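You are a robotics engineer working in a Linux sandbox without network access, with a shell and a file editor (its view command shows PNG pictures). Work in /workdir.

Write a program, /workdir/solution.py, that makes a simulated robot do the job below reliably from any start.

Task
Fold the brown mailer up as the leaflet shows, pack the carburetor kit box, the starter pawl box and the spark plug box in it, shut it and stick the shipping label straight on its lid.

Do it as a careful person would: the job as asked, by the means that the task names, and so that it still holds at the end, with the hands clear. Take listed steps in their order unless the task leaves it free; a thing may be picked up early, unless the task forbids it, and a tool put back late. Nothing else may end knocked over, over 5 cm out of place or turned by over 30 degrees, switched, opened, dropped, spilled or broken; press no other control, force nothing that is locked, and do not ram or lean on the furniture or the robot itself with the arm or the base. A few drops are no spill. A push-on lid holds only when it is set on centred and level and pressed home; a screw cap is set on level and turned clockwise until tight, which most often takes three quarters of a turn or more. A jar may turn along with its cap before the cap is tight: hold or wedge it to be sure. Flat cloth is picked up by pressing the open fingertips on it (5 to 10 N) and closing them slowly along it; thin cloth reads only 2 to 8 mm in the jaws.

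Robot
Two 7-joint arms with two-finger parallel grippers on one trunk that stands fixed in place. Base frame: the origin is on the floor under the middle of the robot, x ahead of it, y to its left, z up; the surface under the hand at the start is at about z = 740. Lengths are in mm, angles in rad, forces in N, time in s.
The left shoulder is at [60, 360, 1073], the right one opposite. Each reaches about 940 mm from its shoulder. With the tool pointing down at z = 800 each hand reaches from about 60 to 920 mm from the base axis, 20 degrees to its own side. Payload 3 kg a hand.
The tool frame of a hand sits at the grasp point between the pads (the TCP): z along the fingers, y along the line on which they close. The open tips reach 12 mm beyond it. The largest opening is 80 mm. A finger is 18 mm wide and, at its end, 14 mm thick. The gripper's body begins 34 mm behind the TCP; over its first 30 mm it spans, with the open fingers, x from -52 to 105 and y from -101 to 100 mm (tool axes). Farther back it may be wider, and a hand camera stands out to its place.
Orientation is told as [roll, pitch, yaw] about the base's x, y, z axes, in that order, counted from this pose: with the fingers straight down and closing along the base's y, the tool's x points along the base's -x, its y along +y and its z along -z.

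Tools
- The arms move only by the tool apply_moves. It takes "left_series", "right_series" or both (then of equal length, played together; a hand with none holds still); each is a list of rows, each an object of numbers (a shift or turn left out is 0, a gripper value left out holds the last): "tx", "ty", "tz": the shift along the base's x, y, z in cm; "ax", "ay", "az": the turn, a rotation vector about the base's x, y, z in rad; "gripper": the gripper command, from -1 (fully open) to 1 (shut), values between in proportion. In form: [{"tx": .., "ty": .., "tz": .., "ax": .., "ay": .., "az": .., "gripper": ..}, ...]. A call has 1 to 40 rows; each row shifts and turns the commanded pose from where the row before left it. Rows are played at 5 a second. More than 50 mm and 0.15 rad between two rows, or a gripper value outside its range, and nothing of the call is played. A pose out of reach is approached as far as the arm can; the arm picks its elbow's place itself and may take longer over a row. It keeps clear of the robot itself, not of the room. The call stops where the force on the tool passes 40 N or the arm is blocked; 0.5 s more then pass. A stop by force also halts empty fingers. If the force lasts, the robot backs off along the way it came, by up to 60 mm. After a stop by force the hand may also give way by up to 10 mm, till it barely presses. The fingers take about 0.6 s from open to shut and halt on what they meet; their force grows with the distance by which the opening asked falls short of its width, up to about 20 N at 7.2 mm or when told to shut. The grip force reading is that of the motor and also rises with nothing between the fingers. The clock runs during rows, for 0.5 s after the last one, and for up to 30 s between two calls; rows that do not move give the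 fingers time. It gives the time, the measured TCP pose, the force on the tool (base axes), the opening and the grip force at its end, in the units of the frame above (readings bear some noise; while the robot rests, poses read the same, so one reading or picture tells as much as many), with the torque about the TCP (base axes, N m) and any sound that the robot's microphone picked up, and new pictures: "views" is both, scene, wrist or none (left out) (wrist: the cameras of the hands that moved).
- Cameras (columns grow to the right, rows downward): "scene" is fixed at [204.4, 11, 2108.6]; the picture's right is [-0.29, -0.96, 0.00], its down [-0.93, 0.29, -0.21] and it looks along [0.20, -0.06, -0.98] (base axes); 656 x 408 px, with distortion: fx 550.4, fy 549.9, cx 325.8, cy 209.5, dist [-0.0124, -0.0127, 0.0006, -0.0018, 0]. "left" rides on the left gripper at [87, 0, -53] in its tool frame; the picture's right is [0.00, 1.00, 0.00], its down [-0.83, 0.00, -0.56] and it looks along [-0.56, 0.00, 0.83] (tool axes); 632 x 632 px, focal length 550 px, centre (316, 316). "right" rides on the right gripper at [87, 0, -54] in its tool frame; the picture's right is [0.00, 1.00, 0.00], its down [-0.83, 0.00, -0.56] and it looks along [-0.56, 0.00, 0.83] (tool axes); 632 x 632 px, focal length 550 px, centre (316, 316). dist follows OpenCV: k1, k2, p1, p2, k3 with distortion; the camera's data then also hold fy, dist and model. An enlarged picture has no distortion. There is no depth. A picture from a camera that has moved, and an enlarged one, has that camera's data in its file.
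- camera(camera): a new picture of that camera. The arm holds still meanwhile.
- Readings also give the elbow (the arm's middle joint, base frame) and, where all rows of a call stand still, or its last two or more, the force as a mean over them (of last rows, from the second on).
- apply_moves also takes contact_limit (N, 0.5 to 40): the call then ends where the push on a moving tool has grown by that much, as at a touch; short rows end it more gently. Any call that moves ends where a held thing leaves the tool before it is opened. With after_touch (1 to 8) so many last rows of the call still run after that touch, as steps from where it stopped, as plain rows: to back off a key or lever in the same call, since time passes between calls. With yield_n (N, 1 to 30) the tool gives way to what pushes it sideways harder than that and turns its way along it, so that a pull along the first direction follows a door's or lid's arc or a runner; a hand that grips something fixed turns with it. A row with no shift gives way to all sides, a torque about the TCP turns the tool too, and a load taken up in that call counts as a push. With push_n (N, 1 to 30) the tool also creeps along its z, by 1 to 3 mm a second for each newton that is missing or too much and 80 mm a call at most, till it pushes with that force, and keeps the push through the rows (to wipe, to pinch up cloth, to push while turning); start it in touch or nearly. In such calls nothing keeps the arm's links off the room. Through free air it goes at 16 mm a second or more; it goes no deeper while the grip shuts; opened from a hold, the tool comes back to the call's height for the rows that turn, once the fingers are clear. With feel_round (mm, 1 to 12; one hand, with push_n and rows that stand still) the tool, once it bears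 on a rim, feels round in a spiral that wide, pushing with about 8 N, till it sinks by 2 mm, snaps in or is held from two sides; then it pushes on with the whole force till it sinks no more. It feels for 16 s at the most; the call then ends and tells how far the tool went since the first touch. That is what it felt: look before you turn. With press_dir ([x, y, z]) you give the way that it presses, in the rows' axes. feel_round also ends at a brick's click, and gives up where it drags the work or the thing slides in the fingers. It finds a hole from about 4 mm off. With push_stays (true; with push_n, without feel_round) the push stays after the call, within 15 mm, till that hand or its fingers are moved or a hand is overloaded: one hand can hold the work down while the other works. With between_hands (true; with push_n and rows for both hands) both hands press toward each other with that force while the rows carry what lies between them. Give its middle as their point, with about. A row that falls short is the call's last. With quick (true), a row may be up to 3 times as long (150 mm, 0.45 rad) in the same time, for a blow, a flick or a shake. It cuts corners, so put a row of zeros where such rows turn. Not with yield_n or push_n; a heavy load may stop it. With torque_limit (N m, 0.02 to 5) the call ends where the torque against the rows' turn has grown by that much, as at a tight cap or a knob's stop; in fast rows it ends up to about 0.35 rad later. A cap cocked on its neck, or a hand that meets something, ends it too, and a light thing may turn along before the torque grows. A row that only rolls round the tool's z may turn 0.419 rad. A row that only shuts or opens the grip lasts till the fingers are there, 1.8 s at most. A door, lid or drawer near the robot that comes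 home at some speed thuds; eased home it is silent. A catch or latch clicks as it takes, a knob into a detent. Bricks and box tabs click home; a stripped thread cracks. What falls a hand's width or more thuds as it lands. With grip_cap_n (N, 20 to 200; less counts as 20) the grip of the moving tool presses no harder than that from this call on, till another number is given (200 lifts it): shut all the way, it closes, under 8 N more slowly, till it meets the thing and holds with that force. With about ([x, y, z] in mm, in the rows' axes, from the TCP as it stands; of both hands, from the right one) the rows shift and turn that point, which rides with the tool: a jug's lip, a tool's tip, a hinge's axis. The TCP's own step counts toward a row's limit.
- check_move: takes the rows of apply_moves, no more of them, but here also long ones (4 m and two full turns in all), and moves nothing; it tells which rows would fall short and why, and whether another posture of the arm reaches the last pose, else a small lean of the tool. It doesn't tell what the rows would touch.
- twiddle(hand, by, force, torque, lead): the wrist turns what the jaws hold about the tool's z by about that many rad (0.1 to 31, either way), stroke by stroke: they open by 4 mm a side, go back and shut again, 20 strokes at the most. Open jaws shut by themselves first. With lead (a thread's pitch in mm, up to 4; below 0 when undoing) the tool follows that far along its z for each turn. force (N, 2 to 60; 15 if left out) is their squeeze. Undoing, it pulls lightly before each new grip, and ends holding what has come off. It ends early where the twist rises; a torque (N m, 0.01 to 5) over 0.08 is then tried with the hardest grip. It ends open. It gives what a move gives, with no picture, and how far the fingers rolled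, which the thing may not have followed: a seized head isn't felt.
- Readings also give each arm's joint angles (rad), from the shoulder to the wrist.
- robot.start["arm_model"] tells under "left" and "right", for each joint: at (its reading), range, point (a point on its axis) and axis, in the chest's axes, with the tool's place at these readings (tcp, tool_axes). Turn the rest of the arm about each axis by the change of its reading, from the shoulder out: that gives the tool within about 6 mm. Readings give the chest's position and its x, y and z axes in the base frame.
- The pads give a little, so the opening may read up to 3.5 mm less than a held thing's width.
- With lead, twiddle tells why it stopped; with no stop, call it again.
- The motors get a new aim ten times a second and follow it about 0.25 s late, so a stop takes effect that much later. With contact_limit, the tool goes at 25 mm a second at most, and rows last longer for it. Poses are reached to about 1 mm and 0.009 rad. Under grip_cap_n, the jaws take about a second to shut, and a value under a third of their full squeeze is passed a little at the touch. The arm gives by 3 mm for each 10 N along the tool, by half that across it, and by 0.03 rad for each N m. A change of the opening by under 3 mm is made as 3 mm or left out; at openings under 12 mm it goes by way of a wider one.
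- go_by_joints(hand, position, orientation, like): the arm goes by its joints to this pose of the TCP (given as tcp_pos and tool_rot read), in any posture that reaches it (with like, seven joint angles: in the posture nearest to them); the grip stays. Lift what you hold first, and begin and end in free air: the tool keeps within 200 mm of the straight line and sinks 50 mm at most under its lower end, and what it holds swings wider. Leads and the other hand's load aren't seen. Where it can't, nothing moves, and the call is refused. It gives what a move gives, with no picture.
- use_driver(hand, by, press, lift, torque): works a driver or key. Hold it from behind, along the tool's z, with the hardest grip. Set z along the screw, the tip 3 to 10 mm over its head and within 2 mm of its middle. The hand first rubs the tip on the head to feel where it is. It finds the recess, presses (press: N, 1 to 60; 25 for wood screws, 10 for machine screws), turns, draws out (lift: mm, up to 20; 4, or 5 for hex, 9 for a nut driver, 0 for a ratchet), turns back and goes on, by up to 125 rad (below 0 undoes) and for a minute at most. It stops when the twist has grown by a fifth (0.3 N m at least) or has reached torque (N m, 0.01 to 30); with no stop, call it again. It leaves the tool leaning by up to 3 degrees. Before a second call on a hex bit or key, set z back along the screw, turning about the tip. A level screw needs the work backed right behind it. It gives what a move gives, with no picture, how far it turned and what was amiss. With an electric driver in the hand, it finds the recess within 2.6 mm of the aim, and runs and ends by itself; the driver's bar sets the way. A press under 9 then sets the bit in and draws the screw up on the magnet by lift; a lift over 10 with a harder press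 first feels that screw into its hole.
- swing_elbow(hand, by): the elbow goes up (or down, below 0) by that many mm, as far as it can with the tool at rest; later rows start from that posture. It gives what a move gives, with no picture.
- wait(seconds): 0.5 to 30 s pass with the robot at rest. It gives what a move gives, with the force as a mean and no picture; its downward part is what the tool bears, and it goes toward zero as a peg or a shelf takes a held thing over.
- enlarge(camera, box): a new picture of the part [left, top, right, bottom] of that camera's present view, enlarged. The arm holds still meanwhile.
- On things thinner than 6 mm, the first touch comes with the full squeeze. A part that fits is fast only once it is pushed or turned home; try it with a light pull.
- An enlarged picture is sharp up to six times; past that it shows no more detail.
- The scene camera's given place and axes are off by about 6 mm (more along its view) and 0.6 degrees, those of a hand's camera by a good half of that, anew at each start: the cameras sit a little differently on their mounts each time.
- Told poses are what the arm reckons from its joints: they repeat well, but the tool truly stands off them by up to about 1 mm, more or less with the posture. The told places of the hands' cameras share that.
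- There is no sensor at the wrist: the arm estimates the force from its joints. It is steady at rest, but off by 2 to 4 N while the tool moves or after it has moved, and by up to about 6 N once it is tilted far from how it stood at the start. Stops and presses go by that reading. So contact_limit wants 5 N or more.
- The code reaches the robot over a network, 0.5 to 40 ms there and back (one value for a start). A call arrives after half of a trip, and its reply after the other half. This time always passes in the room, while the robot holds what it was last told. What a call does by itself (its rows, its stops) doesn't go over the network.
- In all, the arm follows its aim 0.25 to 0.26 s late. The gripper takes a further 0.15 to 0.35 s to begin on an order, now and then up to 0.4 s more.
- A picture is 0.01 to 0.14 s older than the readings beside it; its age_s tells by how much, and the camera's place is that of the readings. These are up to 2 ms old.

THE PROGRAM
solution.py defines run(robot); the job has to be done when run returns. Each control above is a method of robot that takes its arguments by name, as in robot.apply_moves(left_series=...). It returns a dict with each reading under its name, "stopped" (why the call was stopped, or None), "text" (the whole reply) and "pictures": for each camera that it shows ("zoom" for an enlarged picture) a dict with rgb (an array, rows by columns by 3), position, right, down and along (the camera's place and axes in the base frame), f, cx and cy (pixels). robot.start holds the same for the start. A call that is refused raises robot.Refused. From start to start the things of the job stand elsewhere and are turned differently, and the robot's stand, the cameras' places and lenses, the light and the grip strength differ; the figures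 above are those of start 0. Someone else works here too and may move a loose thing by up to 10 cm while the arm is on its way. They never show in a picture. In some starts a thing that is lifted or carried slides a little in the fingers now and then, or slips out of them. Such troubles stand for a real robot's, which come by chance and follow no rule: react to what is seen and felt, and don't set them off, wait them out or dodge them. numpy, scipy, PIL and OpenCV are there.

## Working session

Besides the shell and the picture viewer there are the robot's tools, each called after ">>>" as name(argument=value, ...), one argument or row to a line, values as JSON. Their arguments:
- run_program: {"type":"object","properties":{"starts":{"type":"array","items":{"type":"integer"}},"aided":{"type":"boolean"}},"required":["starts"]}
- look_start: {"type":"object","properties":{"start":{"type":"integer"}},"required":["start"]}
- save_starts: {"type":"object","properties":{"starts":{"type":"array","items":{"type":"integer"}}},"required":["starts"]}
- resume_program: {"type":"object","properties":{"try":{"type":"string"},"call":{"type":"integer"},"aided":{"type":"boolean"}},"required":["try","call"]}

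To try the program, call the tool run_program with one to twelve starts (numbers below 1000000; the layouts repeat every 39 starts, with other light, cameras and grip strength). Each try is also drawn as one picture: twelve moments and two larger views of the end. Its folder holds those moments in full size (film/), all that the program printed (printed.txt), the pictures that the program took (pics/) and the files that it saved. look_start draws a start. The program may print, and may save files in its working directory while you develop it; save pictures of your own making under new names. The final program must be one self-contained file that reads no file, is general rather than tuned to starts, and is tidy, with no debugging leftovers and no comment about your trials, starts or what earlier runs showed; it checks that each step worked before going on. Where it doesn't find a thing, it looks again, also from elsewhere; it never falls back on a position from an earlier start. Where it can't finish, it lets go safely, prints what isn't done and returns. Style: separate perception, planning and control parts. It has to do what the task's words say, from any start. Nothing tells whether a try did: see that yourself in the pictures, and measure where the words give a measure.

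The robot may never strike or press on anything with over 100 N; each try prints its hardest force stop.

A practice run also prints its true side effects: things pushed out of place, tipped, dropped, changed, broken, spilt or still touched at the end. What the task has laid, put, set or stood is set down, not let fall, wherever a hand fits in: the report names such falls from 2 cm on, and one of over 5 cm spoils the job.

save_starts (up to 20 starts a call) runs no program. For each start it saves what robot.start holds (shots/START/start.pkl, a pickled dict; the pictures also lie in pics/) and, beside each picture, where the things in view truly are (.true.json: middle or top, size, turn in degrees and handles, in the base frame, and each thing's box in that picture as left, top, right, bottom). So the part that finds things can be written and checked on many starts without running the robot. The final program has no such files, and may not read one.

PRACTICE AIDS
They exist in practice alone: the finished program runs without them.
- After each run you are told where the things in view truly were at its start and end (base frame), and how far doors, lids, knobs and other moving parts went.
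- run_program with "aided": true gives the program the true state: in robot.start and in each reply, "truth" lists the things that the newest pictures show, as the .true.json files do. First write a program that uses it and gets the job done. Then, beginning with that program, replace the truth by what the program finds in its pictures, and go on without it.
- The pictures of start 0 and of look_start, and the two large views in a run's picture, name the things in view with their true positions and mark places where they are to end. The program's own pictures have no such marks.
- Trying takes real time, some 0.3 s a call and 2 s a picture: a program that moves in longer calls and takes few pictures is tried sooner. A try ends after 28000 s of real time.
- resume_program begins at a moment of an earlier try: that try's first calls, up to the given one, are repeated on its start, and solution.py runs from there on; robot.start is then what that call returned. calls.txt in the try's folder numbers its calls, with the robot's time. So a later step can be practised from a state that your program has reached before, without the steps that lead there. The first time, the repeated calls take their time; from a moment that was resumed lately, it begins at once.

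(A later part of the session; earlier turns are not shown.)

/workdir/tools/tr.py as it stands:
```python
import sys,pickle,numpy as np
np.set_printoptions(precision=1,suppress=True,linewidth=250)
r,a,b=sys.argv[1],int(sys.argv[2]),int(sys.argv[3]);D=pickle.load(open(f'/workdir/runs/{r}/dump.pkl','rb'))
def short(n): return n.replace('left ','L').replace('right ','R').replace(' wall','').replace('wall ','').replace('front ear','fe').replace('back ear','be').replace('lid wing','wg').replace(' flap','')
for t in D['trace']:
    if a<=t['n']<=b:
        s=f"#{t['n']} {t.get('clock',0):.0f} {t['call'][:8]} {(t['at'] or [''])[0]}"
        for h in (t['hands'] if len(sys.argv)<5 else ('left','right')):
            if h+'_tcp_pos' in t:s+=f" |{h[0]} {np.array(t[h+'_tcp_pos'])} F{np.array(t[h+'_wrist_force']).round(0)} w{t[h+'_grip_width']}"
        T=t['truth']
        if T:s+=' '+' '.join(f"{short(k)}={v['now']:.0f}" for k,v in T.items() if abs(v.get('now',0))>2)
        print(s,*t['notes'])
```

>>> run_program(
  starts=[2,14,19,24,27,35],
  aided=true,
)

```text
start 2: the program ran to its end; ended at 200 s after 137 calls; force stops 1, the hardest at 40 N; side effects: none; picture: runs/069_start2/film.png
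truly, at the start (base frame, mm): brown mailer middle [526.0, -13.0, 741.0], turned -68.0 degrees; carburetor kit box middle [377.0, 276.0, 748.0], turned -76.0 degrees; brown mailer inside top [530.0, -12.0, 743.0], turned -68.0 degrees; starter pawl box middle [704.0, 293.0, 748.0], turned -164.0 degrees; spark plug box middle [547.0, 339.0, 751.0], turned -137.0 degrees; shipping label middle [689.0, -279.0, 815.0], turned -122.0 degrees; brown mailer right wall top middle [590.0, -167.0, 741.0], turned to 0.0 degrees (shut 90.0, open 0.0); brown mailer right outer wall middle [576.0, -134.0, 741.0], turned to 0.0 degrees (shut 90.0, open 0.0); brown mailer right inner wall middle [603.0, -200.0, 741.0], turned to 0.0 degrees (shut 90.0, open 0.0); brown mailer right back ear middle [659.0, -91.0, 741.0], turned to 0.0 degrees (shut 90.0, open 0.0); label feeder middle [717.0, -296.0, 777.0], turned -122.0 degrees; brown mailer back wall middle [613.0, 23.0, 741.0], turned to -0.0 degrees (shut 90.0, open 0.0); brown mailer right lid wing middle [742.0, -44.0, 741.0], turned to 0.0 degrees (shut 90.0, open 0.0); brown mailer left inner wall middle [449.0, 174.0, 741.0], turned to 0.0 degrees (shut 90.0, open 0.0); brown mailer front wall middle [440.0, -49.0, 741.0], turned to 0.0 degrees (shut 90.0, open 0.0); brown mailer left wall top middle [463.0, 141.0, 741.0], turned to 0.0 degrees (shut 90.0, open 0.0)
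truly, at the end (base frame, mm): brown mailer middle [279.0, -20.0, 781.0], turned -93.0 degrees; carburetor kit box middle [453.0, 421.0, 748.0], turned -77.0 degrees; brown mailer inside top [283.0, -20.0, 779.0], turned -93.0 degrees; starter pawl box middle [704.0, 293.0, 748.0], turned -164.0 degrees; spark plug box middle [547.0, 339.0, 751.0], turned -137.0 degrees; shipping label middle [689.0, -279.0, 815.0], turned -122.0 degrees; brown mailer right lid wing middle [447.0, -140.0, 742.0], turned to 1.2 degrees (shut 90.0, open 0.0); brown mailer left lid wing middle [458.0, 83.0, 742.0], turned to -0.0 degrees (shut 90.0, open 0.0); brown mailer left inner wall middle [289.0, 182.0, 781.0], turned to -0.0 degrees (shut 90.0, open 0.0); brown mailer right back ear middle [352.0, -146.0, 742.0], turned to 0.1 degrees (shut 90.0, open 0.0); brown mailer left wall top middle [287.0, 147.0, 781.0], turned to 0.0 degrees (shut 90.0, open 0.0); brown mailer left back ear middle [364.0, 98.0, 742.0], turned to 0.0 degrees (shut 90.0, open 0.0); brown mailer right inner wall middle [269.0, -222.0, 781.0], turned to -0.0 degrees (shut 90.0, open 0.0); brown mailer right wall top middle [271.0, -187.0, 781.0], turned to 0.1 degrees (shut 90.0, open 0.0); brown mailer left outer wall middle [285.0, 111.0, 781.0], turned to 0.0 degrees (shut 90.0, open 0.0); brown mailer left front ear middle [250.0, 104.0, 847.0], turned to -6.9 degrees (shut 90.0, open 0.0)
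truly, parts that move: brown mailer right wall top turns from 90 (shut) to 0 (open) degrees: 0 at the start, 0 to 0.1 on the way, 0.1 at the end; brown mailer right outer wall turns from 90 (shut) to 0 (open) degrees: 0 at the start, -0.1 to 0.7 on the way, -0 at the end; brown mailer right inner wall turns from 90 (shut) to 0 (open) degrees: 0 at the start, 0 to 0 on the way, -0 at the end; brown mailer right back ear turns from 90 (shut) to 0 (open) degrees: 0 at the start, 0 to 0.1 on the way, 0.1 at the end; brown mailer back wall turns from 90 (shut) to 0 (open) degrees: -0 at the start, -0 to 87.3 on the way, 38.6 at the end; brown mailer right lid wing turns from 90 (shut) to 0 (open) degrees: 0 at the start, 0 to 1.9 on the way, 1.2 at the end; brown mailer left inner wall turns from 90 (shut) to 0 (open) degrees: 0 at the start, 0 to 0 on the way, -0 at the end; brown mailer front wall turns from 90 (shut) to 0 (open) degrees: 0 at the start, 0 to 143.6 on the way, 82.4 at the end
Trying to raise the lid: stopped in row 34 (right hand): the force on the tool passed its limit at 40 N (the readings are from after the stop); the commanded pose is now the measured one
undone ['raise the lid'] 200s

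start 14: the program ran to its end; ended at 216 s after 138 calls; force stops 2, the hardest at 40 N; side effects: none; picture: runs/069_start14/film.png
truly, at the start (base frame, mm): brown mailer middle [474.0, -78.0, 741.0], turned -84.0 degrees; carburetor kit box middle [547.0, 418.0, 748.0], turned 133.0 degrees; brown mailer inside top [478.0, -78.0, 743.0], turned -84.0 degrees; starter pawl box middle [354.0, 226.0, 748.0], turned -28.0 degrees; spark plug box middle [547.0, 274.0, 751.0], turned -97.0 degrees; shipping label middle [474.0, -442.0, 815.0], turned -66.0 degrees; brown mailer right back ear middle [579.0, -190.0, 741.0], turned to 0.0 degrees (shut 90.0, open 0.0); brown mailer right lid wing middle [672.0, -169.0, 741.0], turned to 0.0 degrees (shut 90.0, open 0.0); brown mailer back wall middle [568.0, -68.0, 741.0], turned to -0.0 degrees (shut 90.0, open 0.0); brown mailer lid middle [660.0, -59.0, 741.0], turned to -0.0 degrees (shut 90.0, open 0.0); brown mailer right outer wall middle [488.0, -208.0, 741.0], turned to 0.0 degrees (shut 90.0, open 0.0); brown mailer right wall top middle [491.0, -244.0, 741.0], turned to 0.0 degrees (shut 90.0, open 0.0); brown mailer right inner wall middle [495.0, -279.0, 741.0], turned to 0.0 degrees (shut 90.0, open 0.0); brown mailer left inner wall middle [454.0, 123.0, 741.0], turned to 0.0 degrees (shut 90.0, open 0.0); brown mailer tuck flap middle [748.0, -50.0, 741.0], turned to -0.0 degrees (shut 90.0, open 0.0); brown mailer left wall top middle [457.0, 88.0, 741.0], turned to 0.0 degrees (shut 90.0, open 0.0)
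truly, at the end (base frame, mm): brown mailer middle [303.0, 4.0, 742.0], turned -65.0 degrees; brown mailer inside top [306.0, 6.0, 743.0], turned -65.0 degrees; starter pawl box middle [444.0, 360.0, 748.0], turned -27.0 degrees; spark plug box middle [443.0, 499.0, 751.0], turned 83.0 degrees; shipping label middle [474.0, -442.0, 815.0], turned -66.0 degrees; brown mailer left lid wing middle [398.0, 170.0, 825.0], turned to 0.0 degrees (shut 90.0, open 0.0); brown mailer tuck flap middle [503.0, 96.0, 884.0], turned to 0.2 degrees (shut 90.0, open 0.0); brown mailer lid middle [443.0, 69.0, 825.0], turned to 0.7 degrees (shut 90.0, open 0.0); label feeder middle [504.0, -429.0, 777.0], turned -66.0 degrees; brown mailer right inner wall middle [386.0, -180.0, 742.0], turned to -0.0 degrees (shut 90.0, open 0.0); brown mailer left back ear middle [329.0, 151.0, 762.0], turned to 0.0 degrees (shut 90.0, open 0.0); brown mailer right wall top middle [372.0, -147.0, 742.0], turned to 0.1 degrees (shut 90.0, open 0.0); brown mailer right lid wing middle [490.0, -32.0, 825.0], turned to 1.2 degrees (shut 90.0, open 0.0); brown mailer right back ear middle [431.0, -72.0, 762.0], turned to 0.0 degrees (shut 90.0, open 0.0); brown mailer right outer wall middle [357.0, -115.0, 742.0], turned to -0.0 degrees (shut 90.0, open 0.0); brown mailer back wall middle [381.0, 40.0, 763.0], turned to 41.3 degrees (shut 90.0, open 0.0)
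truly, parts that move: brown mailer right back ear turns from 90 (shut) to 0 (open) degrees: 0 at the start, 0 to 0 on the way, 0 at the end; brown mailer right lid wing turns from 90 (shut) to 0 (open) degrees: 0 at the start, 0 to 1.9 on the way, 1.2 at the end; brown mailer back wall turns from 90 (shut) to 0 (open) degrees: -0 at the start, -0 to 93.8 on the way, 41.3 at the end; brown mailer lid turns from 90 (shut) to 0 (open) degrees: -0 at the start, -0 to 10 on the way, 0.7 at the end; brown mailer right outer wall turns from 90 (shut) to 0 (open) degrees: 0 at the start, 0 to 0.7 on the way, -0 at the end; brown mailer right wall top turns from 90 (shut) to 0 (open) degrees: 0 at the start, 0 to 0.1 on the way, 0.1 at the end; brown mailer right inner wall turns from 90 (shut) to 0 (open) degrees: 0 at the start, 0 to 0 on the way, -0 at the end; brown mailer left inner wall turns from 90 (shut) to 0 (open) degrees: 0 at the start, 0 to 0 on the way, 0 at the end
Trying to raise the lid: stopped in row 34 (right hand): the force on the tool passed its limit at 40 N (the readings are from after the stop); the commanded pose is now the measured one
The left hand is held up: stopped in row 1 (right hand): the force on the tool passed its limit at 40 N (the readings are from after the stop); the commanded pose is now the measured one
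undone ['raise the lid'] 216s

start 19: the program ran to its end; ended at 485 s after 282 calls; force stops 1, the hardest at 54 N; side effects: none; picture: runs/069_start19/film.png
truly, at the start (base frame, mm): brown mailer middle [637.0, 59.0, 741.0], turned -178.0 degrees; carburetor kit box middle [640.0, 311.0, 748.0], turned 56.0 degrees; brown mailer inside top [637.0, 55.0, 743.0], turned -178.0 degrees; starter pawl box middle [740.0, 338.0, 748.0], turned -146.0 degrees; spark plug box middle [531.0, 309.0, 751.0], turned -118.0 degrees; shipping label middle [668.0, -390.0, 815.0], turned -90.0 degrees; brown mailer right lid wing middle [532.0, -132.0, 741.0], turned to 0.0 degrees (shut 90.0, open 0.0); brown mailer lid middle [644.0, -127.0, 741.0], turned to -0.0 degrees (shut 90.0, open 0.0); brown mailer tuck flap middle [647.0, -216.0, 741.0], turned to -0.0 degrees (shut 90.0, open 0.0); brown mailer right back ear middle [518.0, -38.0, 741.0], turned to 0.0 degrees (shut 90.0, open 0.0); brown mailer back wall middle [640.0, -35.0, 741.0], turned to -0.0 degrees (shut 90.0, open 0.0); brown mailer left lid wing middle [755.0, -124.0, 741.0], turned to 0.0 degrees (shut 90.0, open 0.0); brown mailer right front ear middle [511.0, 148.0, 741.0], turned to -0.0 degrees (shut 90.0, open 0.0); label feeder middle [701.0, -390.0, 777.0], turned -90.0 degrees; brown mailer left back ear middle [763.0, -29.0, 741.0], turned to 0.0 degrees (shut 90.0, open 0.0); brown mailer right outer wall middle [506.0, 55.0, 741.0], turned to 0.0 degrees (shut 90.0, open 0.0)
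truly, at the end (base frame, mm): brown mailer middle [480.0, 21.0, 741.0], turned -87.0 degrees; carburetor kit box middle [675.0, 418.0, 748.0], turned 35.0 degrees; brown mailer inside top [484.0, 21.0, 743.0], turned -87.0 degrees; starter pawl box middle [740.0, 338.0, 748.0], turned -146.0 degrees; spark plug box middle [534.0, 358.0, 751.0], turned -118.0 degrees; shipping label middle [668.0, -390.0, 815.0], turned -90.0 degrees; brown mailer left inner wall middle [474.0, 153.0, 829.0], turned to 11.1 degrees (shut 90.0, open 0.0); brown mailer left wall top middle [473.0, 161.0, 794.0], turned to 44.4 degrees (shut 90.0, open 0.0); brown mailer left lid wing middle [590.0, 138.0, 852.0], turned to 0.0 degrees (shut 90.0, open 0.0); brown mailer right inner wall middle [491.0, -181.0, 743.0], turned to 0.2 degrees (shut 90.0, open 0.0); brown mailer right wall top middle [489.0, -146.0, 742.0], turned to 0.5 degrees (shut 90.0, open 0.0); brown mailer right lid wing middle [601.0, -84.0, 853.0], turned to 1.2 degrees (shut 90.0, open 0.0); brown mailer left outer wall middle [474.0, 140.0, 766.0], turned to 49.3 degrees (shut 90.0, open 0.0); brown mailer right front ear middle [448.0, -77.0, 775.0], turned to 88.3 degrees (shut 90.0, open 0.0); brown mailer left back ear middle [518.0, 119.0, 779.0], turned to 88.1 degrees (shut 90.0, open 0.0); brown mailer right outer wall middle [487.0, -110.0, 742.0], turned to 0.3 degrees (shut 90.0, open 0.0)
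truly, parts that move: brown mailer right lid wing turns from 90 (shut) to 0 (open) degrees: 0 at the start, 0 to 1.8 on the way, 1.2 at the end; brown mailer lid turns from 90 (shut) to 0 (open) degrees: -0 at the start, -47.2 to 9.8 on the way, -23.2 at the end; brown mailer tuck flap turns from 90 (shut) to 0 (open) degrees: -0 at the start, -14.6 to 0.7 on the way, -0.9 at the end; brown mailer right back ear turns from 90 (shut) to 0 (open) degrees: 0 at the start, -1 to 148.3 on the way, 86.8 at the end; brown mailer back wall turns from 90 (shut) to 0 (open) degrees: -0 at the start, -0 to 137.9 on the way, 88.3 at the end; brown mailer left lid wing turns from 90 (shut) to 0 (open) degrees: 0 at the start, 0 to 0.1 on the way, 0 at the end; brown mailer right front ear turns from 90 (shut) to 0 (open) degrees: -0 at the start, -21.1 to 151 on the way, 88.3 at the end; brown mailer left back ear turns from 90 (shut) to 0 (open) degrees: 0 at the start, -6.3 to 150.3 on the way, 88.1 at the end
Trying to roll the left side in: stopped in row 3 (left hand): the force on the tool passed its limit at 54 N (the readings are from after the stop); the commanded pose is now the measured one
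undone ['roll the left side in'] 485s

start 24: the program ran to its end; ended at 121 s after 80 calls; force stops 1, the hardest at 40 N; side effects: none; picture: runs/069_start24/film.png
truly, at the start (base frame, mm): brown mailer middle [501.0, -9.0, 741.0], turned -89.0 degrees; carburetor kit box middle [618.0, 336.0, 748.0], turned 94.0 degrees; brown mailer inside top [505.0, -9.0, 743.0], turned -89.0 degrees; starter pawl box middle [731.0, 319.0, 748.0], turned 43.0 degrees; spark plug box middle [448.0, 355.0, 751.0], turned -173.0 degrees; shipping label middle [490.0, -388.0, 815.0], turned -67.0 degrees; brown mailer right outer wall middle [504.0, -140.0, 741.0], turned to 0.0 degrees (shut 90.0, open 0.0); brown mailer right back ear middle [596.0, -130.0, 741.0], turned to 0.0 degrees (shut 90.0, open 0.0); brown mailer right wall top middle [505.0, -176.0, 741.0], turned to 0.0 degrees (shut 90.0, open 0.0); brown mailer left inner wall middle [496.0, 193.0, 741.0], turned to 0.0 degrees (shut 90.0, open 0.0); brown mailer right inner wall middle [505.0, -211.0, 741.0], turned to 0.0 degrees (shut 90.0, open 0.0); brown mailer back wall middle [595.0, -7.0, 741.0], turned to -0.0 degrees (shut 90.0, open 0.0); brown mailer left wall top middle [497.0, 158.0, 741.0], turned to 0.0 degrees (shut 90.0, open 0.0); brown mailer right lid wing middle [691.0, -116.0, 741.0], turned to 0.0 degrees (shut 90.0, open 0.0); brown mailer front wall middle [407.0, -11.0, 741.0], turned to 0.0 degrees (shut 90.0, open 0.0); brown mailer left outer wall middle [498.0, 122.0, 741.0], turned to 0.0 degrees (shut 90.0, open 0.0)
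truly, at the end (base frame, mm): brown mailer middle [472.0, 66.0, 742.0], turned -87.0 degrees; brown mailer inside top [476.0, 66.0, 743.0], turned -87.0 degrees; starter pawl box middle [726.0, 421.0, 748.0], turned 43.0 degrees; shipping label middle [490.0, -388.0, 815.0], turned -67.0 degrees; label feeder middle [520.0, -376.0, 777.0], turned -67.0 degrees; brown mailer left wall top middle [462.0, 232.0, 742.0], turned to 0.1 degrees (shut 90.0, open 0.0); brown mailer left inner wall middle [460.0, 267.0, 742.0], turned to 0.0 degrees (shut 90.0, open 0.0); brown mailer left outer wall middle [464.0, 196.0, 742.0], turned to -0.0 degrees (shut 90.0, open 0.0); brown mailer left back ear middle [557.0, 193.0, 742.0], turned to 0.0 degrees (shut 90.0, open 0.0); brown mailer right inner wall middle [483.0, -136.0, 742.0], turned to 0.0 degrees (shut 90.0, open 0.0); brown mailer left front ear middle [372.0, 183.0, 742.0], turned to 0.0 degrees (shut 90.0, open 0.0); brown mailer right wall top middle [481.0, -101.0, 742.0], turned to 0.1 degrees (shut 90.0, open 0.0); brown mailer left lid wing middle [652.0, 187.0, 742.0], turned to 0.0 degrees (shut 90.0, open 0.0); brown mailer back wall middle [566.0, 71.0, 742.0], turned to -0.0 degrees (shut 90.0, open 0.0); brown mailer right outer wall middle [479.0, -65.0, 741.0], turned to -0.0 degrees (shut 90.0, open 0.0); brown mailer right back ear middle [571.0, -51.0, 742.0], turned to 0.0 degrees (shut 90.0, open 0.0)
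truly, parts that move: brown mailer right outer wall turns from 90 (shut) to 0 (open) degrees: 0 at the start, 0 to 0 on the way, -0 at the end; brown mailer right back ear turns from 90 (shut) to 0 (open) degrees: 0 at the start, 0 to 0 on the way, 0 at the end; brown mailer right wall top turns from 90 (shut) to 0 (open) degrees: 0 at the start, 0 to 0.1 on the way, 0.1 at the end; brown mailer left inner wall turns from 90 (shut) to 0 (open) degrees: 0 at the start, 0 to 0 on the way, 0 at the end; brown mailer right inner wall turns from 90 (shut) to 0 (open) degrees: 0 at the start, 0 to 0 on the way, 0 at the end; brown mailer back wall turns from 90 (shut) to 0 (open) degrees: -0 at the start, -0 to -0 on the way, -0 at the end; brown mailer left wall top turns from 90 (shut) to 0 (open) degrees: 0 at the start, 0 to 0.1 on the way, 0.1 at the end; brown mailer right lid wing turns from 90 (shut) to 0 (open) degrees: 0 at the start, 0 to 0 on the way, 0 at the end
Trying to slide the blank to the table's edge: stopped in row 10 (right hand): the force on the tool passed its limit at 40 N (the readings are from after the stop); the commanded pose is now the measured one
undone ["slide the blank to the table's edge"] 121s

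start 27: the program ran to its end; ended at 163 s after 103 calls; force stops 1, the hardest at 40 N; side effects: none; picture: runs/069_start27/film.png
truly, at the start (base frame, mm): brown mailer middle [517.0, 25.0, 741.0], turned -79.0 degrees; carburetor kit box middle [511.0, 428.0, 748.0], turned -155.0 degrees; brown mailer inside top [521.0, 26.0, 743.0], turned -79.0 degrees; starter pawl box middle [645.0, 450.0, 748.0], turned -67.0 degrees; spark plug box middle [540.0, 308.0, 751.0], turned -6.0 degrees; shipping label middle [605.0, -290.0, 815.0], turned -98.0 degrees; brown mailer right wall top middle [549.0, -139.0, 741.0], turned to 0.0 degrees (shut 90.0, open 0.0); brown mailer right inner wall middle [556.0, -173.0, 741.0], turned to 0.0 degrees (shut 90.0, open 0.0); brown mailer right outer wall middle [542.0, -104.0, 741.0], turned to 0.0 degrees (shut 90.0, open 0.0); brown mailer right back ear middle [632.0, -77.0, 741.0], turned to 0.0 degrees (shut 90.0, open 0.0); brown mailer right front ear middle [450.0, -113.0, 741.0], turned to -0.0 degrees (shut 90.0, open 0.0); label feeder middle [638.0, -295.0, 777.0], turned -98.0 degrees; brown mailer back wall middle [609.0, 43.0, 741.0], turned to -0.0 degrees (shut 90.0, open 0.0); brown mailer right lid wing middle [722.0, -48.0, 741.0], turned to 0.0 degrees (shut 90.0, open 0.0); brown mailer front wall middle [425.0, 7.0, 741.0], turned to 0.0 degrees (shut 90.0, open 0.0); brown mailer left inner wall middle [477.0, 223.0, 741.0], turned to 0.0 degrees (shut 90.0, open 0.0)
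truly, at the end (base frame, mm): brown mailer middle [288.0, -15.0, 782.0], turned -88.0 degrees; carburetor kit box middle [511.0, 428.0, 748.0], turned -155.0 degrees; brown mailer inside top [292.0, -15.0, 780.0], turned -88.0 degrees; starter pawl box middle [645.0, 450.0, 748.0], turned -67.0 degrees; spark plug box middle [540.0, 308.0, 751.0], turned -6.0 degrees; shipping label middle [605.0, -290.0, 815.0], turned -98.0 degrees; label feeder middle [638.0, -295.0, 777.0], turned -98.0 degrees; brown mailer right lid wing middle [465.0, -120.0, 743.0], turned to 1.2 degrees (shut 90.0, open 0.0); brown mailer left lid wing middle [457.0, 102.0, 743.0], turned to 0.0 degrees (shut 90.0, open 0.0); brown mailer right inner wall middle [295.0, -217.0, 782.0], turned to 0.0 degrees (shut 90.0, open 0.0); brown mailer right back ear middle [371.0, -135.0, 742.0], turned to 0.1 degrees (shut 90.0, open 0.0); brown mailer right wall top middle [294.0, -182.0, 782.0], turned to 0.1 degrees (shut 90.0, open 0.0); brown mailer left inner wall middle [282.0, 187.0, 782.0], turned to 0.0 degrees (shut 90.0, open 0.0); brown mailer left back ear middle [362.0, 110.0, 742.0], turned to 0.0 degrees (shut 90.0, open 0.0); brown mailer right front ear middle [260.0, -138.0, 850.0], turned to -6.2 degrees (shut 90.0, open 0.0); brown mailer right outer wall middle [293.0, -146.0, 782.0], turned to -0.0 degrees (shut 90.0, open 0.0)
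truly, parts that move: brown mailer right wall top turns from 90 (shut) to 0 (open) degrees: 0 at the start, 0 to 0.1 on the way, 0.1 at the end; brown mailer right inner wall turns from 90 (shut) to 0 (open) degrees: 0 at the start, 0 to 0 on the way, 0 at the end; brown mailer right outer wall turns from 90 (shut) to 0 (open) degrees: 0 at the start, 0 to 0.7 on the way, -0 at the end; brown mailer right back ear turns from 90 (shut) to 0 (open) degrees: 0 at the start, 0 to 0.1 on the way, 0.1 at the end; brown mailer right front ear turns from 90 (shut) to 0 (open) degrees: -0 at the start, -18.8 to -0 on the way, -6.2 at the end; brown mailer back wall turns from 90 (shut) to 0 (open) degrees: -0 at the start, -0 to 91.5 on the way, 40.2 at the end; brown mailer right lid wing turns from 90 (shut) to 0 (open) degrees: 0 at the start, 0 to 1.9 on the way, 1.2 at the end; brown mailer front wall turns from 90 (shut) to 0 (open) degrees: 0 at the start, 0 to 143.2 on the way, 81.3 at the end
Trying to raise the lid: stopped in row 34 (right hand): the force on the tool passed its limit at 40 N (the readings are from after the stop); the commanded pose is now the measured one
undone ['raise the lid'] 163s

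start 35: the program ran to its end; ended at 120 s after 83 calls; force stops 1, the hardest at 40 N; side effects: none; picture: runs/069_start35/film.png
truly, at the start (base frame, mm): brown mailer middle [560.0, -1.0, 741.0], turned -102.0 degrees; carburetor kit box middle [829.0, 172.0, 748.0], turned 40.0 degrees; starter pawl box middle [673.0, 381.0, 748.0], turned 161.0 degrees; spark plug box middle [756.0, 230.0, 751.0], turned -89.0 degrees; shipping label middle [783.0, -345.0, 815.0], turned -95.0 degrees; brown mailer left inner wall middle [602.0, 197.0, 741.0], turned to 0.0 degrees (shut 90.0, open 0.0); brown mailer left wall top middle [595.0, 162.0, 741.0], turned to 0.0 degrees (shut 90.0, open 0.0); label feeder middle [816.0, -348.0, 777.0], turned -95.0 degrees; brown mailer right back ear middle [625.0, -140.0, 741.0], turned to 0.0 degrees (shut 90.0, open 0.0); brown mailer right lid wing middle [720.0, -149.0, 741.0], turned to 0.0 degrees (shut 90.0, open 0.0); brown mailer right inner wall middle [518.0, -199.0, 741.0], turned to 0.0 degrees (shut 90.0, open 0.0); brown mailer left outer wall middle [587.0, 127.0, 741.0], turned to 0.0 degrees (shut 90.0, open 0.0); brown mailer left front ear middle [495.0, 138.0, 741.0], turned to -0.0 degrees (shut 90.0, open 0.0); brown mailer right outer wall middle [533.0, -129.0, 741.0], turned to 0.0 degrees (shut 90.0, open 0.0); brown mailer left back ear middle [676.0, 99.0, 741.0], turned to 0.0 degrees (shut 90.0, open 0.0); brown mailer back wall middle [652.0, -21.0, 741.0], turned to -0.0 degrees (shut 90.0, open 0.0)
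truly, at the end (base frame, mm): brown mailer middle [557.0, 41.0, 741.0], turned -93.0 degrees; carburetor kit box middle [783.0, 460.0, 748.0], turned 40.0 degrees; brown mailer inside top [561.0, 41.0, 743.0], turned -93.0 degrees; starter pawl box middle [673.0, 381.0, 748.0], turned 161.0 degrees; spark plug box middle [563.0, 380.0, 751.0], turned -90.0 degrees; shipping label middle [783.0, -345.0, 815.0], turned -95.0 degrees; brown mailer left inner wall middle [567.0, 243.0, 742.0], turned to 0.0 degrees (shut 90.0, open 0.0); brown mailer left wall top middle [565.0, 208.0, 742.0], turned to 0.1 degrees (shut 90.0, open 0.0); brown mailer left outer wall middle [564.0, 172.0, 742.0], turned to 0.0 degrees (shut 90.0, open 0.0); brown mailer right inner wall middle [547.0, -161.0, 742.0], turned to -0.0 degrees (shut 90.0, open 0.0); brown mailer left front ear middle [471.0, 168.0, 742.0], turned to 0.1 degrees (shut 90.0, open 0.0); brown mailer right wall top middle [549.0, -126.0, 742.0], turned to 0.1 degrees (shut 90.0, open 0.0); brown mailer left back ear middle [656.0, 159.0, 742.0], turned to 0.0 degrees (shut 90.0, open 0.0); brown mailer right outer wall middle [550.0, -90.0, 741.0], turned to -0.0 degrees (shut 90.0, open 0.0); brown mailer right back ear middle [643.0, -86.0, 742.0], turned to 0.0 degrees (shut 90.0, open 0.0); brown mailer right front ear middle [458.0, -77.0, 742.0], turned to 0.0 degrees (shut 90.0, open 0.0)
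truly, parts that move: brown mailer left inner wall turns from 90 (shut) to 0 (open) degrees: 0 at the start, 0 to 0 on the way, 0 at the end; brown mailer left wall top turns from 90 (shut) to 0 (open) degrees: 0 at the start, 0 to 0.1 on the way, 0.1 at the end; brown mailer right back ear turns from 90 (shut) to 0 (open) degrees: 0 at the start, 0 to 0 on the way, 0 at the end; brown mailer right lid wing turns from 90 (shut) to 0 (open) degrees: 0 at the start, 0 to 0 on the way, 0 at the end; brown mailer right inner wall turns from 90 (shut) to 0 (open) degrees: 0 at the start, 0 to 0 on the way, -0 at the end; brown mailer left outer wall turns from 90 (shut) to 0 (open) degrees: 0 at the start, 0 to 0 on the way, 0 at the end; brown mailer left front ear turns from 90 (shut) to 0 (open) degrees: -0 at the start, -0 to 0.1 on the way, 0.1 at the end; brown mailer right outer wall turns from 90 (shut) to 0 (open) degrees: 0 at the start, 0 to 0 on the way, -0 at the end
Trying to slide the blank to the table's edge: stopped in row 7 (right hand): the force on the tool passed its limit at 40 N (the readings are from after the stop); the commanded pose is now the measured one
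undone ["slide the blank to the table's edge"] 120s
```

```bash
cd /workdir; cat > tools/logs.sh <<'E'
#!/bin/bash
# logs.sh run from_step
for r in /workdir/runs/$1_start*; do echo "== ${r##*/}"; awk -v s=${2:-0} '/ --- /{if($4>=s)p=1} p' $r/log.txt | tail -n ${3:-99} | sed 's/(the readings are.*//;s/approached as far as the arm can//' | cut -c1-190; done
E
chmod +x tools/logs.sh; tools/logs.sh 069 2
```

```text
== 069_start14
#88 118s --- 2 fold the front wall up
#110 158s true 354.3 -9.7 -90.0 front=84 Rfe=-7 Lfe=-7
#110 158s --- 3 raise the lid
#119 169s true 353.3 -10.3 -90.5 front=85 Rfe=-7 Lfe=-7
#128 198s ['raise_lid:1647'] left hand out of reach, : row 34 (row 34: the arm would meet the other arm; short by 9.0 STOP stopped in row 34 (right hand): the force on the tool passed its li
#128 198s FAILED stopped in row 34 (right hand): the force on the tool passed its limit at 40 N 
#129 198s ['back_off:1460'] STOP stopped in row 1 (right hand): the force on the tool passed its limit at 40 N 
== 069_start19
#117 152s --- 2 fold the front wall up
#138 191s true 502.3 27.0 -91.7 front=84 Rfe=-8 Lfe=-8
#138 191s --- 3 raise the lid
#147 202s true 473.7 24.3 -90.6 front=85 Rfe=-8 Lfe=-8
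#161 240s true 472.0 25.5 -88.3 front=84 back=52 Rfe=-8 Lfe=-8
#161 240s --- 4 fold the back wall up
#174 279s true 472.0 26.0 -88.0 front=84 back=75 lid=-22 Rfe=-8 Lfe=-8
#174 279s --- 5 fold the right back ear in
#192 313s true 471.0 25.5 -88.2 front=84 back=75 lid=-22 Rfe=-8 Rbe=88 Lfe=-8
#192 313s --- 6 fold the right front ear in
#209 349s true 470.4 26.6 -87.1 front=84 back=68 lid=-22 Rfe=89 Rbe=88 Lfe=-8
#209 349s --- 7 fold the left back ear in
#227 384s true 470.0 27.0 -87.1 front=84 back=68 lid=-22 Rfe=89 Rbe=87 Lfe=-8 Lbe=88
#227 384s --- 8 fold the left front ear in
#245 421s true 471.3 26.5 -87.7 front=84 back=66 lid=-22 Rfe=89 Rbe=87 Lfe=90 Lbe=88
#245 421s --- 9 roll the left side in
#254 431s true 471.7 26.0 -88.3 front=85 back=66 lid=-22 Rfe=89 Rbe=87 Lfe=90 Lbe=88
#268 456s true 477.0 24.0 -87.8 front=85 back=90 lid=-22 Rfe=88 Rbe=90 Lfe=90 Lbe=88 Louter=39
#273 469s ['roll_side:1738'] STOP stopped in row 3 (left hand): the force on the tool passed its limit at 54 N 
#273 469s FAILED stopped in row 3 (left hand): the force on the tool passed its limit at 54 N 
== 069_start2
#90 105s --- 2 fold the front wall up
#111 145s true 403.3 -13.0 -90.0 front=84 Rfe=-7 Lfe=-7
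#111 145s --- 3 raise the lid
#119 155s true 401.7 -14.0 -90.6 front=85 Rfe=-7 Lfe=-7
#128 184s ['raise_lid:1647'] STOP stopped in row 34 (right hand): the force on the tool passed its limit at 40 N 
#128 184s FAILED stopped in row 34 (right hand): the force on the tool passed its limit at 40 N 
== 069_start24
== 069_start27
#56 70s --- 2 fold the front wall up
#77 109s true 407.7 0.3 -88.9 front=84 Rfe=-6 Lfe=-6
#77 109s --- 3 raise the lid
#85 118s true 406.3 -0.3 -89.5 front=85 Rfe=-6 Lfe=-6
#94 147s ['raise_lid:1647'] STOP stopped in row 34 (right hand): the force on the tool passed its limit at 40 N 
#94 147s FAILED stopped in row 34 (right hand): the force on the tool passed its limit at 40 N 
== 069_start35
```

```bash
cd /workdir && tools/logs.sh 069 1 | grep -A14 "start24\|start35" | grep -v "^--" | head -40; python3 tools/tr.py 069_start24 64 72 b | cut -c1-170; python3 tools/tr.py 069_start35 71 75 b | cut -c1-170;  python3 tools/tr.py 069_start2 120 128 b | cut -c1-200; python3 tools/tr.py 069_start14 127 129 b | cut -c1-200; python3 tools/tr.py 069_start19 148 158 b | cut -c1-200;
```

```text
== 069_start24
#28 41s --- 1 slide the blank to the table's edge
#66 97s true 500.7 -9.0 -88.9 
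#69 104s ['stroke:1537'] STOP stopped in row 10 (right hand): the force on the tool passed its limit at 40 N 
#69 104s FAILED stopped in row 10 (right hand): the force on the tool passed its limit at 40 N 
== 069_start27
#28 41s --- 1 slide the blank to the table's edge
#37 53s true 516.8 24.9 -78.6 
#44 61s true 412.7 0.4 -88.4 
#49 63s true 412.7 0.3 -88.3 
#56 70s true 408.7 -0.6 -88.9 
#56 70s --- 2 fold the front wall up
#77 109s true 407.7 0.3 -88.9 front=84 Rfe=-6 Lfe=-6
#77 109s --- 3 raise the lid
#85 118s true 406.3 -0.3 -89.5 front=85 Rfe=-6 Lfe=-6
== 069_start35
#28 40s --- 1 slide the blank to the table's edge
#70 99s true 559.8 -1.0 -102.1 
#73 104s ['stroke:1537'] STOP stopped in row 7 (right hand): the force on the tool passed its limit at 40 N 
#73 104s FAILED stopped in row 7 (right hand): the force on the tool passed its limit at 40 N 
#64 0 enlarge look:1389 
#65 0 camera look:1389 
#66 0 camera look:1389 
#67 99 apply_mo stroke:1533 |l [558.6 111.9 768.2] F[ 0. -0.  1.] w0.0 |r [ 564.5 -128.   767.9] F[0. 1. 0.] w0.0 
#68 101 apply_mo stroke:1535 |l [558.6 112.9 754.8] F[-1.  3.  9.] w0.0 |r [ 564.1 -128.   754.9] F[-2. -1.  8.] w0.0 
#69 104 apply_mo stroke:1537 |l [522.3 192.4 754.7] F[-2.  0.  3.] w0.0 |r [523.6 -45.1 755.3] F[-1.  1. -0.] w9.1  STOP stopped in row 10 (right hand): the force on the 
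#70 106 apply_mo back_off:1460 |l [522.5 192.3 754.8] F[-1. -2.  1.] w24.0 |r [524.6 -45.7 755. ] F[ 0.  1. -0.] w0.0 
#71 107 apply_mo back_off:1462 |l [522.8 192.6 825.1] F[ 1. -0. -1.] w24.0 |r [524.6 -45.6 755. ] F[-0.  1. -1.] w0.0 
#72 109 apply_mo back_off:1463 |l [522.3 192.6 930. ] F[ 1. -0. -0.] w24.0 |r [524.5 -45.6 755.1] F[-0.  1. -0.] w0.0 
#71 100 apply_mo stroke:1533 |l [642.7 104.7 768.1] F[ 1. -1. -0.] w0.0 |r [ 593.7 -129.7  768.2] F[-1.  0.  1.] w0.0 
#72 102 apply_mo stroke:1535 |l [643.5 105.1 755.4] F[-0.  1.  8.] w0.0 |r [ 593.7 -130.   755.1] F[-2. -3.  8.] w0.0 
#73 104 apply_mo stroke:1537 |l [621.4 159.8 755.6] F[ 0. -2.  2.] w0.0 |r [607.9 -77.1 755.4] F[-2.  1.  2.] w9.9  STOP stopped in row 7 (right hand): the force on the t
#74 106 apply_mo back_off:1460 |l [621.  158.7 755.3] F[ 0. -2.  0.] w23.9 |r [608.7 -78.1 755.4] F[-1. -1.  0.] w0.0 
#75 108 apply_mo back_off:1462 |l [621.  159.2 825.2] F[ 1. -1. -1.] w23.9 |r [608.7 -78.  755.4] F[-1. -1.  0.] w0.0 
#120 160 apply_mo raise_lid:1639 |l [679.7  19.4 785.4] F[ 0.  2. -1.] w79.6 |r [350.4  24.2 870. ] F[ 1. -1.  2.] w3.0 front=84 Lfe=-7
#121 164 apply_mo raise_lid:1642 |l [670.3  26.9 835.7] F[-0.  1. -3.] w79.6 |r [337.8  43.3 787.8] F[ 2.  0. -0.] w2.8 front=96 Lfe=-7
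#122 167 apply_mo unpinch:1441 |l [670.3  26.7 835.7] F[-0.  2. -3.] w79.6 |r [329.   43.1 881.2] F[ 1. -1.  1.] w29.9 front=84 Lfe=-7
#123 168 apply_mo press:1426 |l [670.2  26.7 835.8] F[-1.  2. -2.] w79.6 |r [329.   43.  881.2] F[ 1. -1.  0.] w0.0 front=84 Lfe=-7
#124 170 go_by_jo press:1426 |l [670.3  26.5 835.7] F[ 0.  2. -1.] w79.6 |r [369.8   6.1 877. ] F[-0.  0. -0.] w0.0 front=84 Lfe=-7 Rfe=-7
#125 172 apply_mo press:1427 |l [670.4  26.8 835.7] F[ 0.  1. -0.] w79.6 |r [369.5   6.4 774.1] F[ 2.  1. -1.] w0.0 front=84 Lfe=-7 Rfe=-7
#126 175 apply_mo press:1428 |l [670.1  26.6 835.6] F[-0.  1. -1.] w79.8 |r [370.5   6.3 756.2] F[ 3. -5. 26.] w0.0 front=83 Lfe=-7 lid=10 back=13 Rfe=-7
#127 176 apply_mo press:1428 |l [670.1  26.7 835.7] F[ 0.  1. -1.] w79.8 |r [370.5   6.3 756.2] F[ 0. -2. 25.] w0.0 front=83 Lfe=-7 lid=10 back=13 Rfe=-7
#128 184 apply_mo raise_lid:1647 |l [438.2  10.6 949.1] F[ 1.  1. -1.] w79.6 |r [368.9   6.8 757.1] F[-0. -2.  3.] w0.5 back=87 front=83 lid=6 Lfe=-7 STOP stopped in row 34 (right hand): the force on 
#127 190 apply_mo press:1428 |l [621.6  30.7 835.7] F[-1. -1. -2.] w80.0 |r [322.3  10.1 756.2] F[ 1. -2. 24.] w0.0 front=84 Lfe=-7 lid=10 back=13 Rfe=-7
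#128 198 apply_mo raise_lid:1647 |l [395.5  14.8 949.9] F[-0.  0.  2.] w79.7 |r [321.5   8.7 756.8] F[ 0. -1.  3.] w0.3 front=83 lid=5 back=94 Lfe=-7 Rfe=-7 left hand out of reach, approached as far a
#129 198 apply_mo back_off:1460 |l [395.7  15.  950. ] F[-0.  0.  1.] w80.0 |r [321.5   8.2 756.5] F[-0. -2.  3.] w0.0 front=83 back=92 lid=6 Lfe=-7 STOP stopped in row 1 (right hand): the force on th
#148 207 apply_mo raise_lid:1639 |l [751.1  57.1 786.5] F[ 0. -1. -0.] w80.0 |r [421.8  61.4 869.3] F[ 1.  2. -1.] w2.8 front=84 Lfe=-8
#149 211 apply_mo raise_lid:1642 |l [742.7  65.1 836.4] F[ 0. -1. -2.] w80.0 |r [409.8  82.  787.9] F[0. 0. 2.] w2.8 front=96 Lfe=-8
#150 213 apply_mo unpinch:1441 |l [742.7  64.9 835.9] F[ 0. -1. -1.] w80.0 |r [401.3  81.1 881.5] F[1. 1. 1.] w29.8 front=84 Lfe=-8
#151 214 apply_mo press:1426 |l [742.7  65.  836.1] F[ 0. -1. -1.] w80.0 |r [401.   81.4 881.4] F[1. 1. 1.] w0.0 front=84 Lfe=-8
#152 217 go_by_jo press:1426 |l [742.7  64.9 836.1] F[ 0. -1. -1.] w80.0 |r [441.7  44.8 877. ] F[0. 2. 1.] w0.0 front=84 Lfe=-8 Rfe=-8
#153 219 apply_mo press:1427 |l [742.4  65.8 835.7] F[-1. -1. -1.] w80.0 |r [441.5  45.2 773.7] F[0. 0. 2.] w0.0 front=84 Lfe=-8 Rfe=-8
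#154 222 apply_mo press:1428 |l [742.2  65.6 835.8] F[-1. -1. -2.] w80.0 |r [443.   44.7 756. ] F[-0. -4. 26.] w0.0 front=84 Lfe=-8 lid=10 back=13 Rfe=-8
#155 223 apply_mo press:1428 |l [742.3  65.7 835.8] F[-0. -2. -2.] w80.0 |r [443.   44.7 756. ] F[ 1.  0. 25.] w0.0 front=84 Lfe=-8 lid=10 back=13 Rfe=-8
#156 230 apply_mo raise_lid:1647 |l [499.1  50.  946.4] F[ 9. -1. -2.] w80.0 |r [440.7  45.  755.9] F[-3. -3. 24.] w0.0 tuck=-15 front=84 lid=4 back=104 Lfe=-8 Rfe=-8
#157 235 wait raise_lid:1648 |l [499.   49.3 945.9] F[ 9. -1.  0.] w80.0 |r [440.7  45.1 755.9] F[-2. -4. 24.] w0.0 tuck=-14 front=84 lid=4 back=104 Lfe=-8 Rfe=-8
#158 240 apply_mo raise_lid:1649 |l [700.7  54.3 895.3] F[-2. -1.  1.] w13.9 |r [440.7  45.2 755.9] F[-4. -1. 24.] w0.0 front=84 Lfe=-8 back=52 Rfe=-8
```

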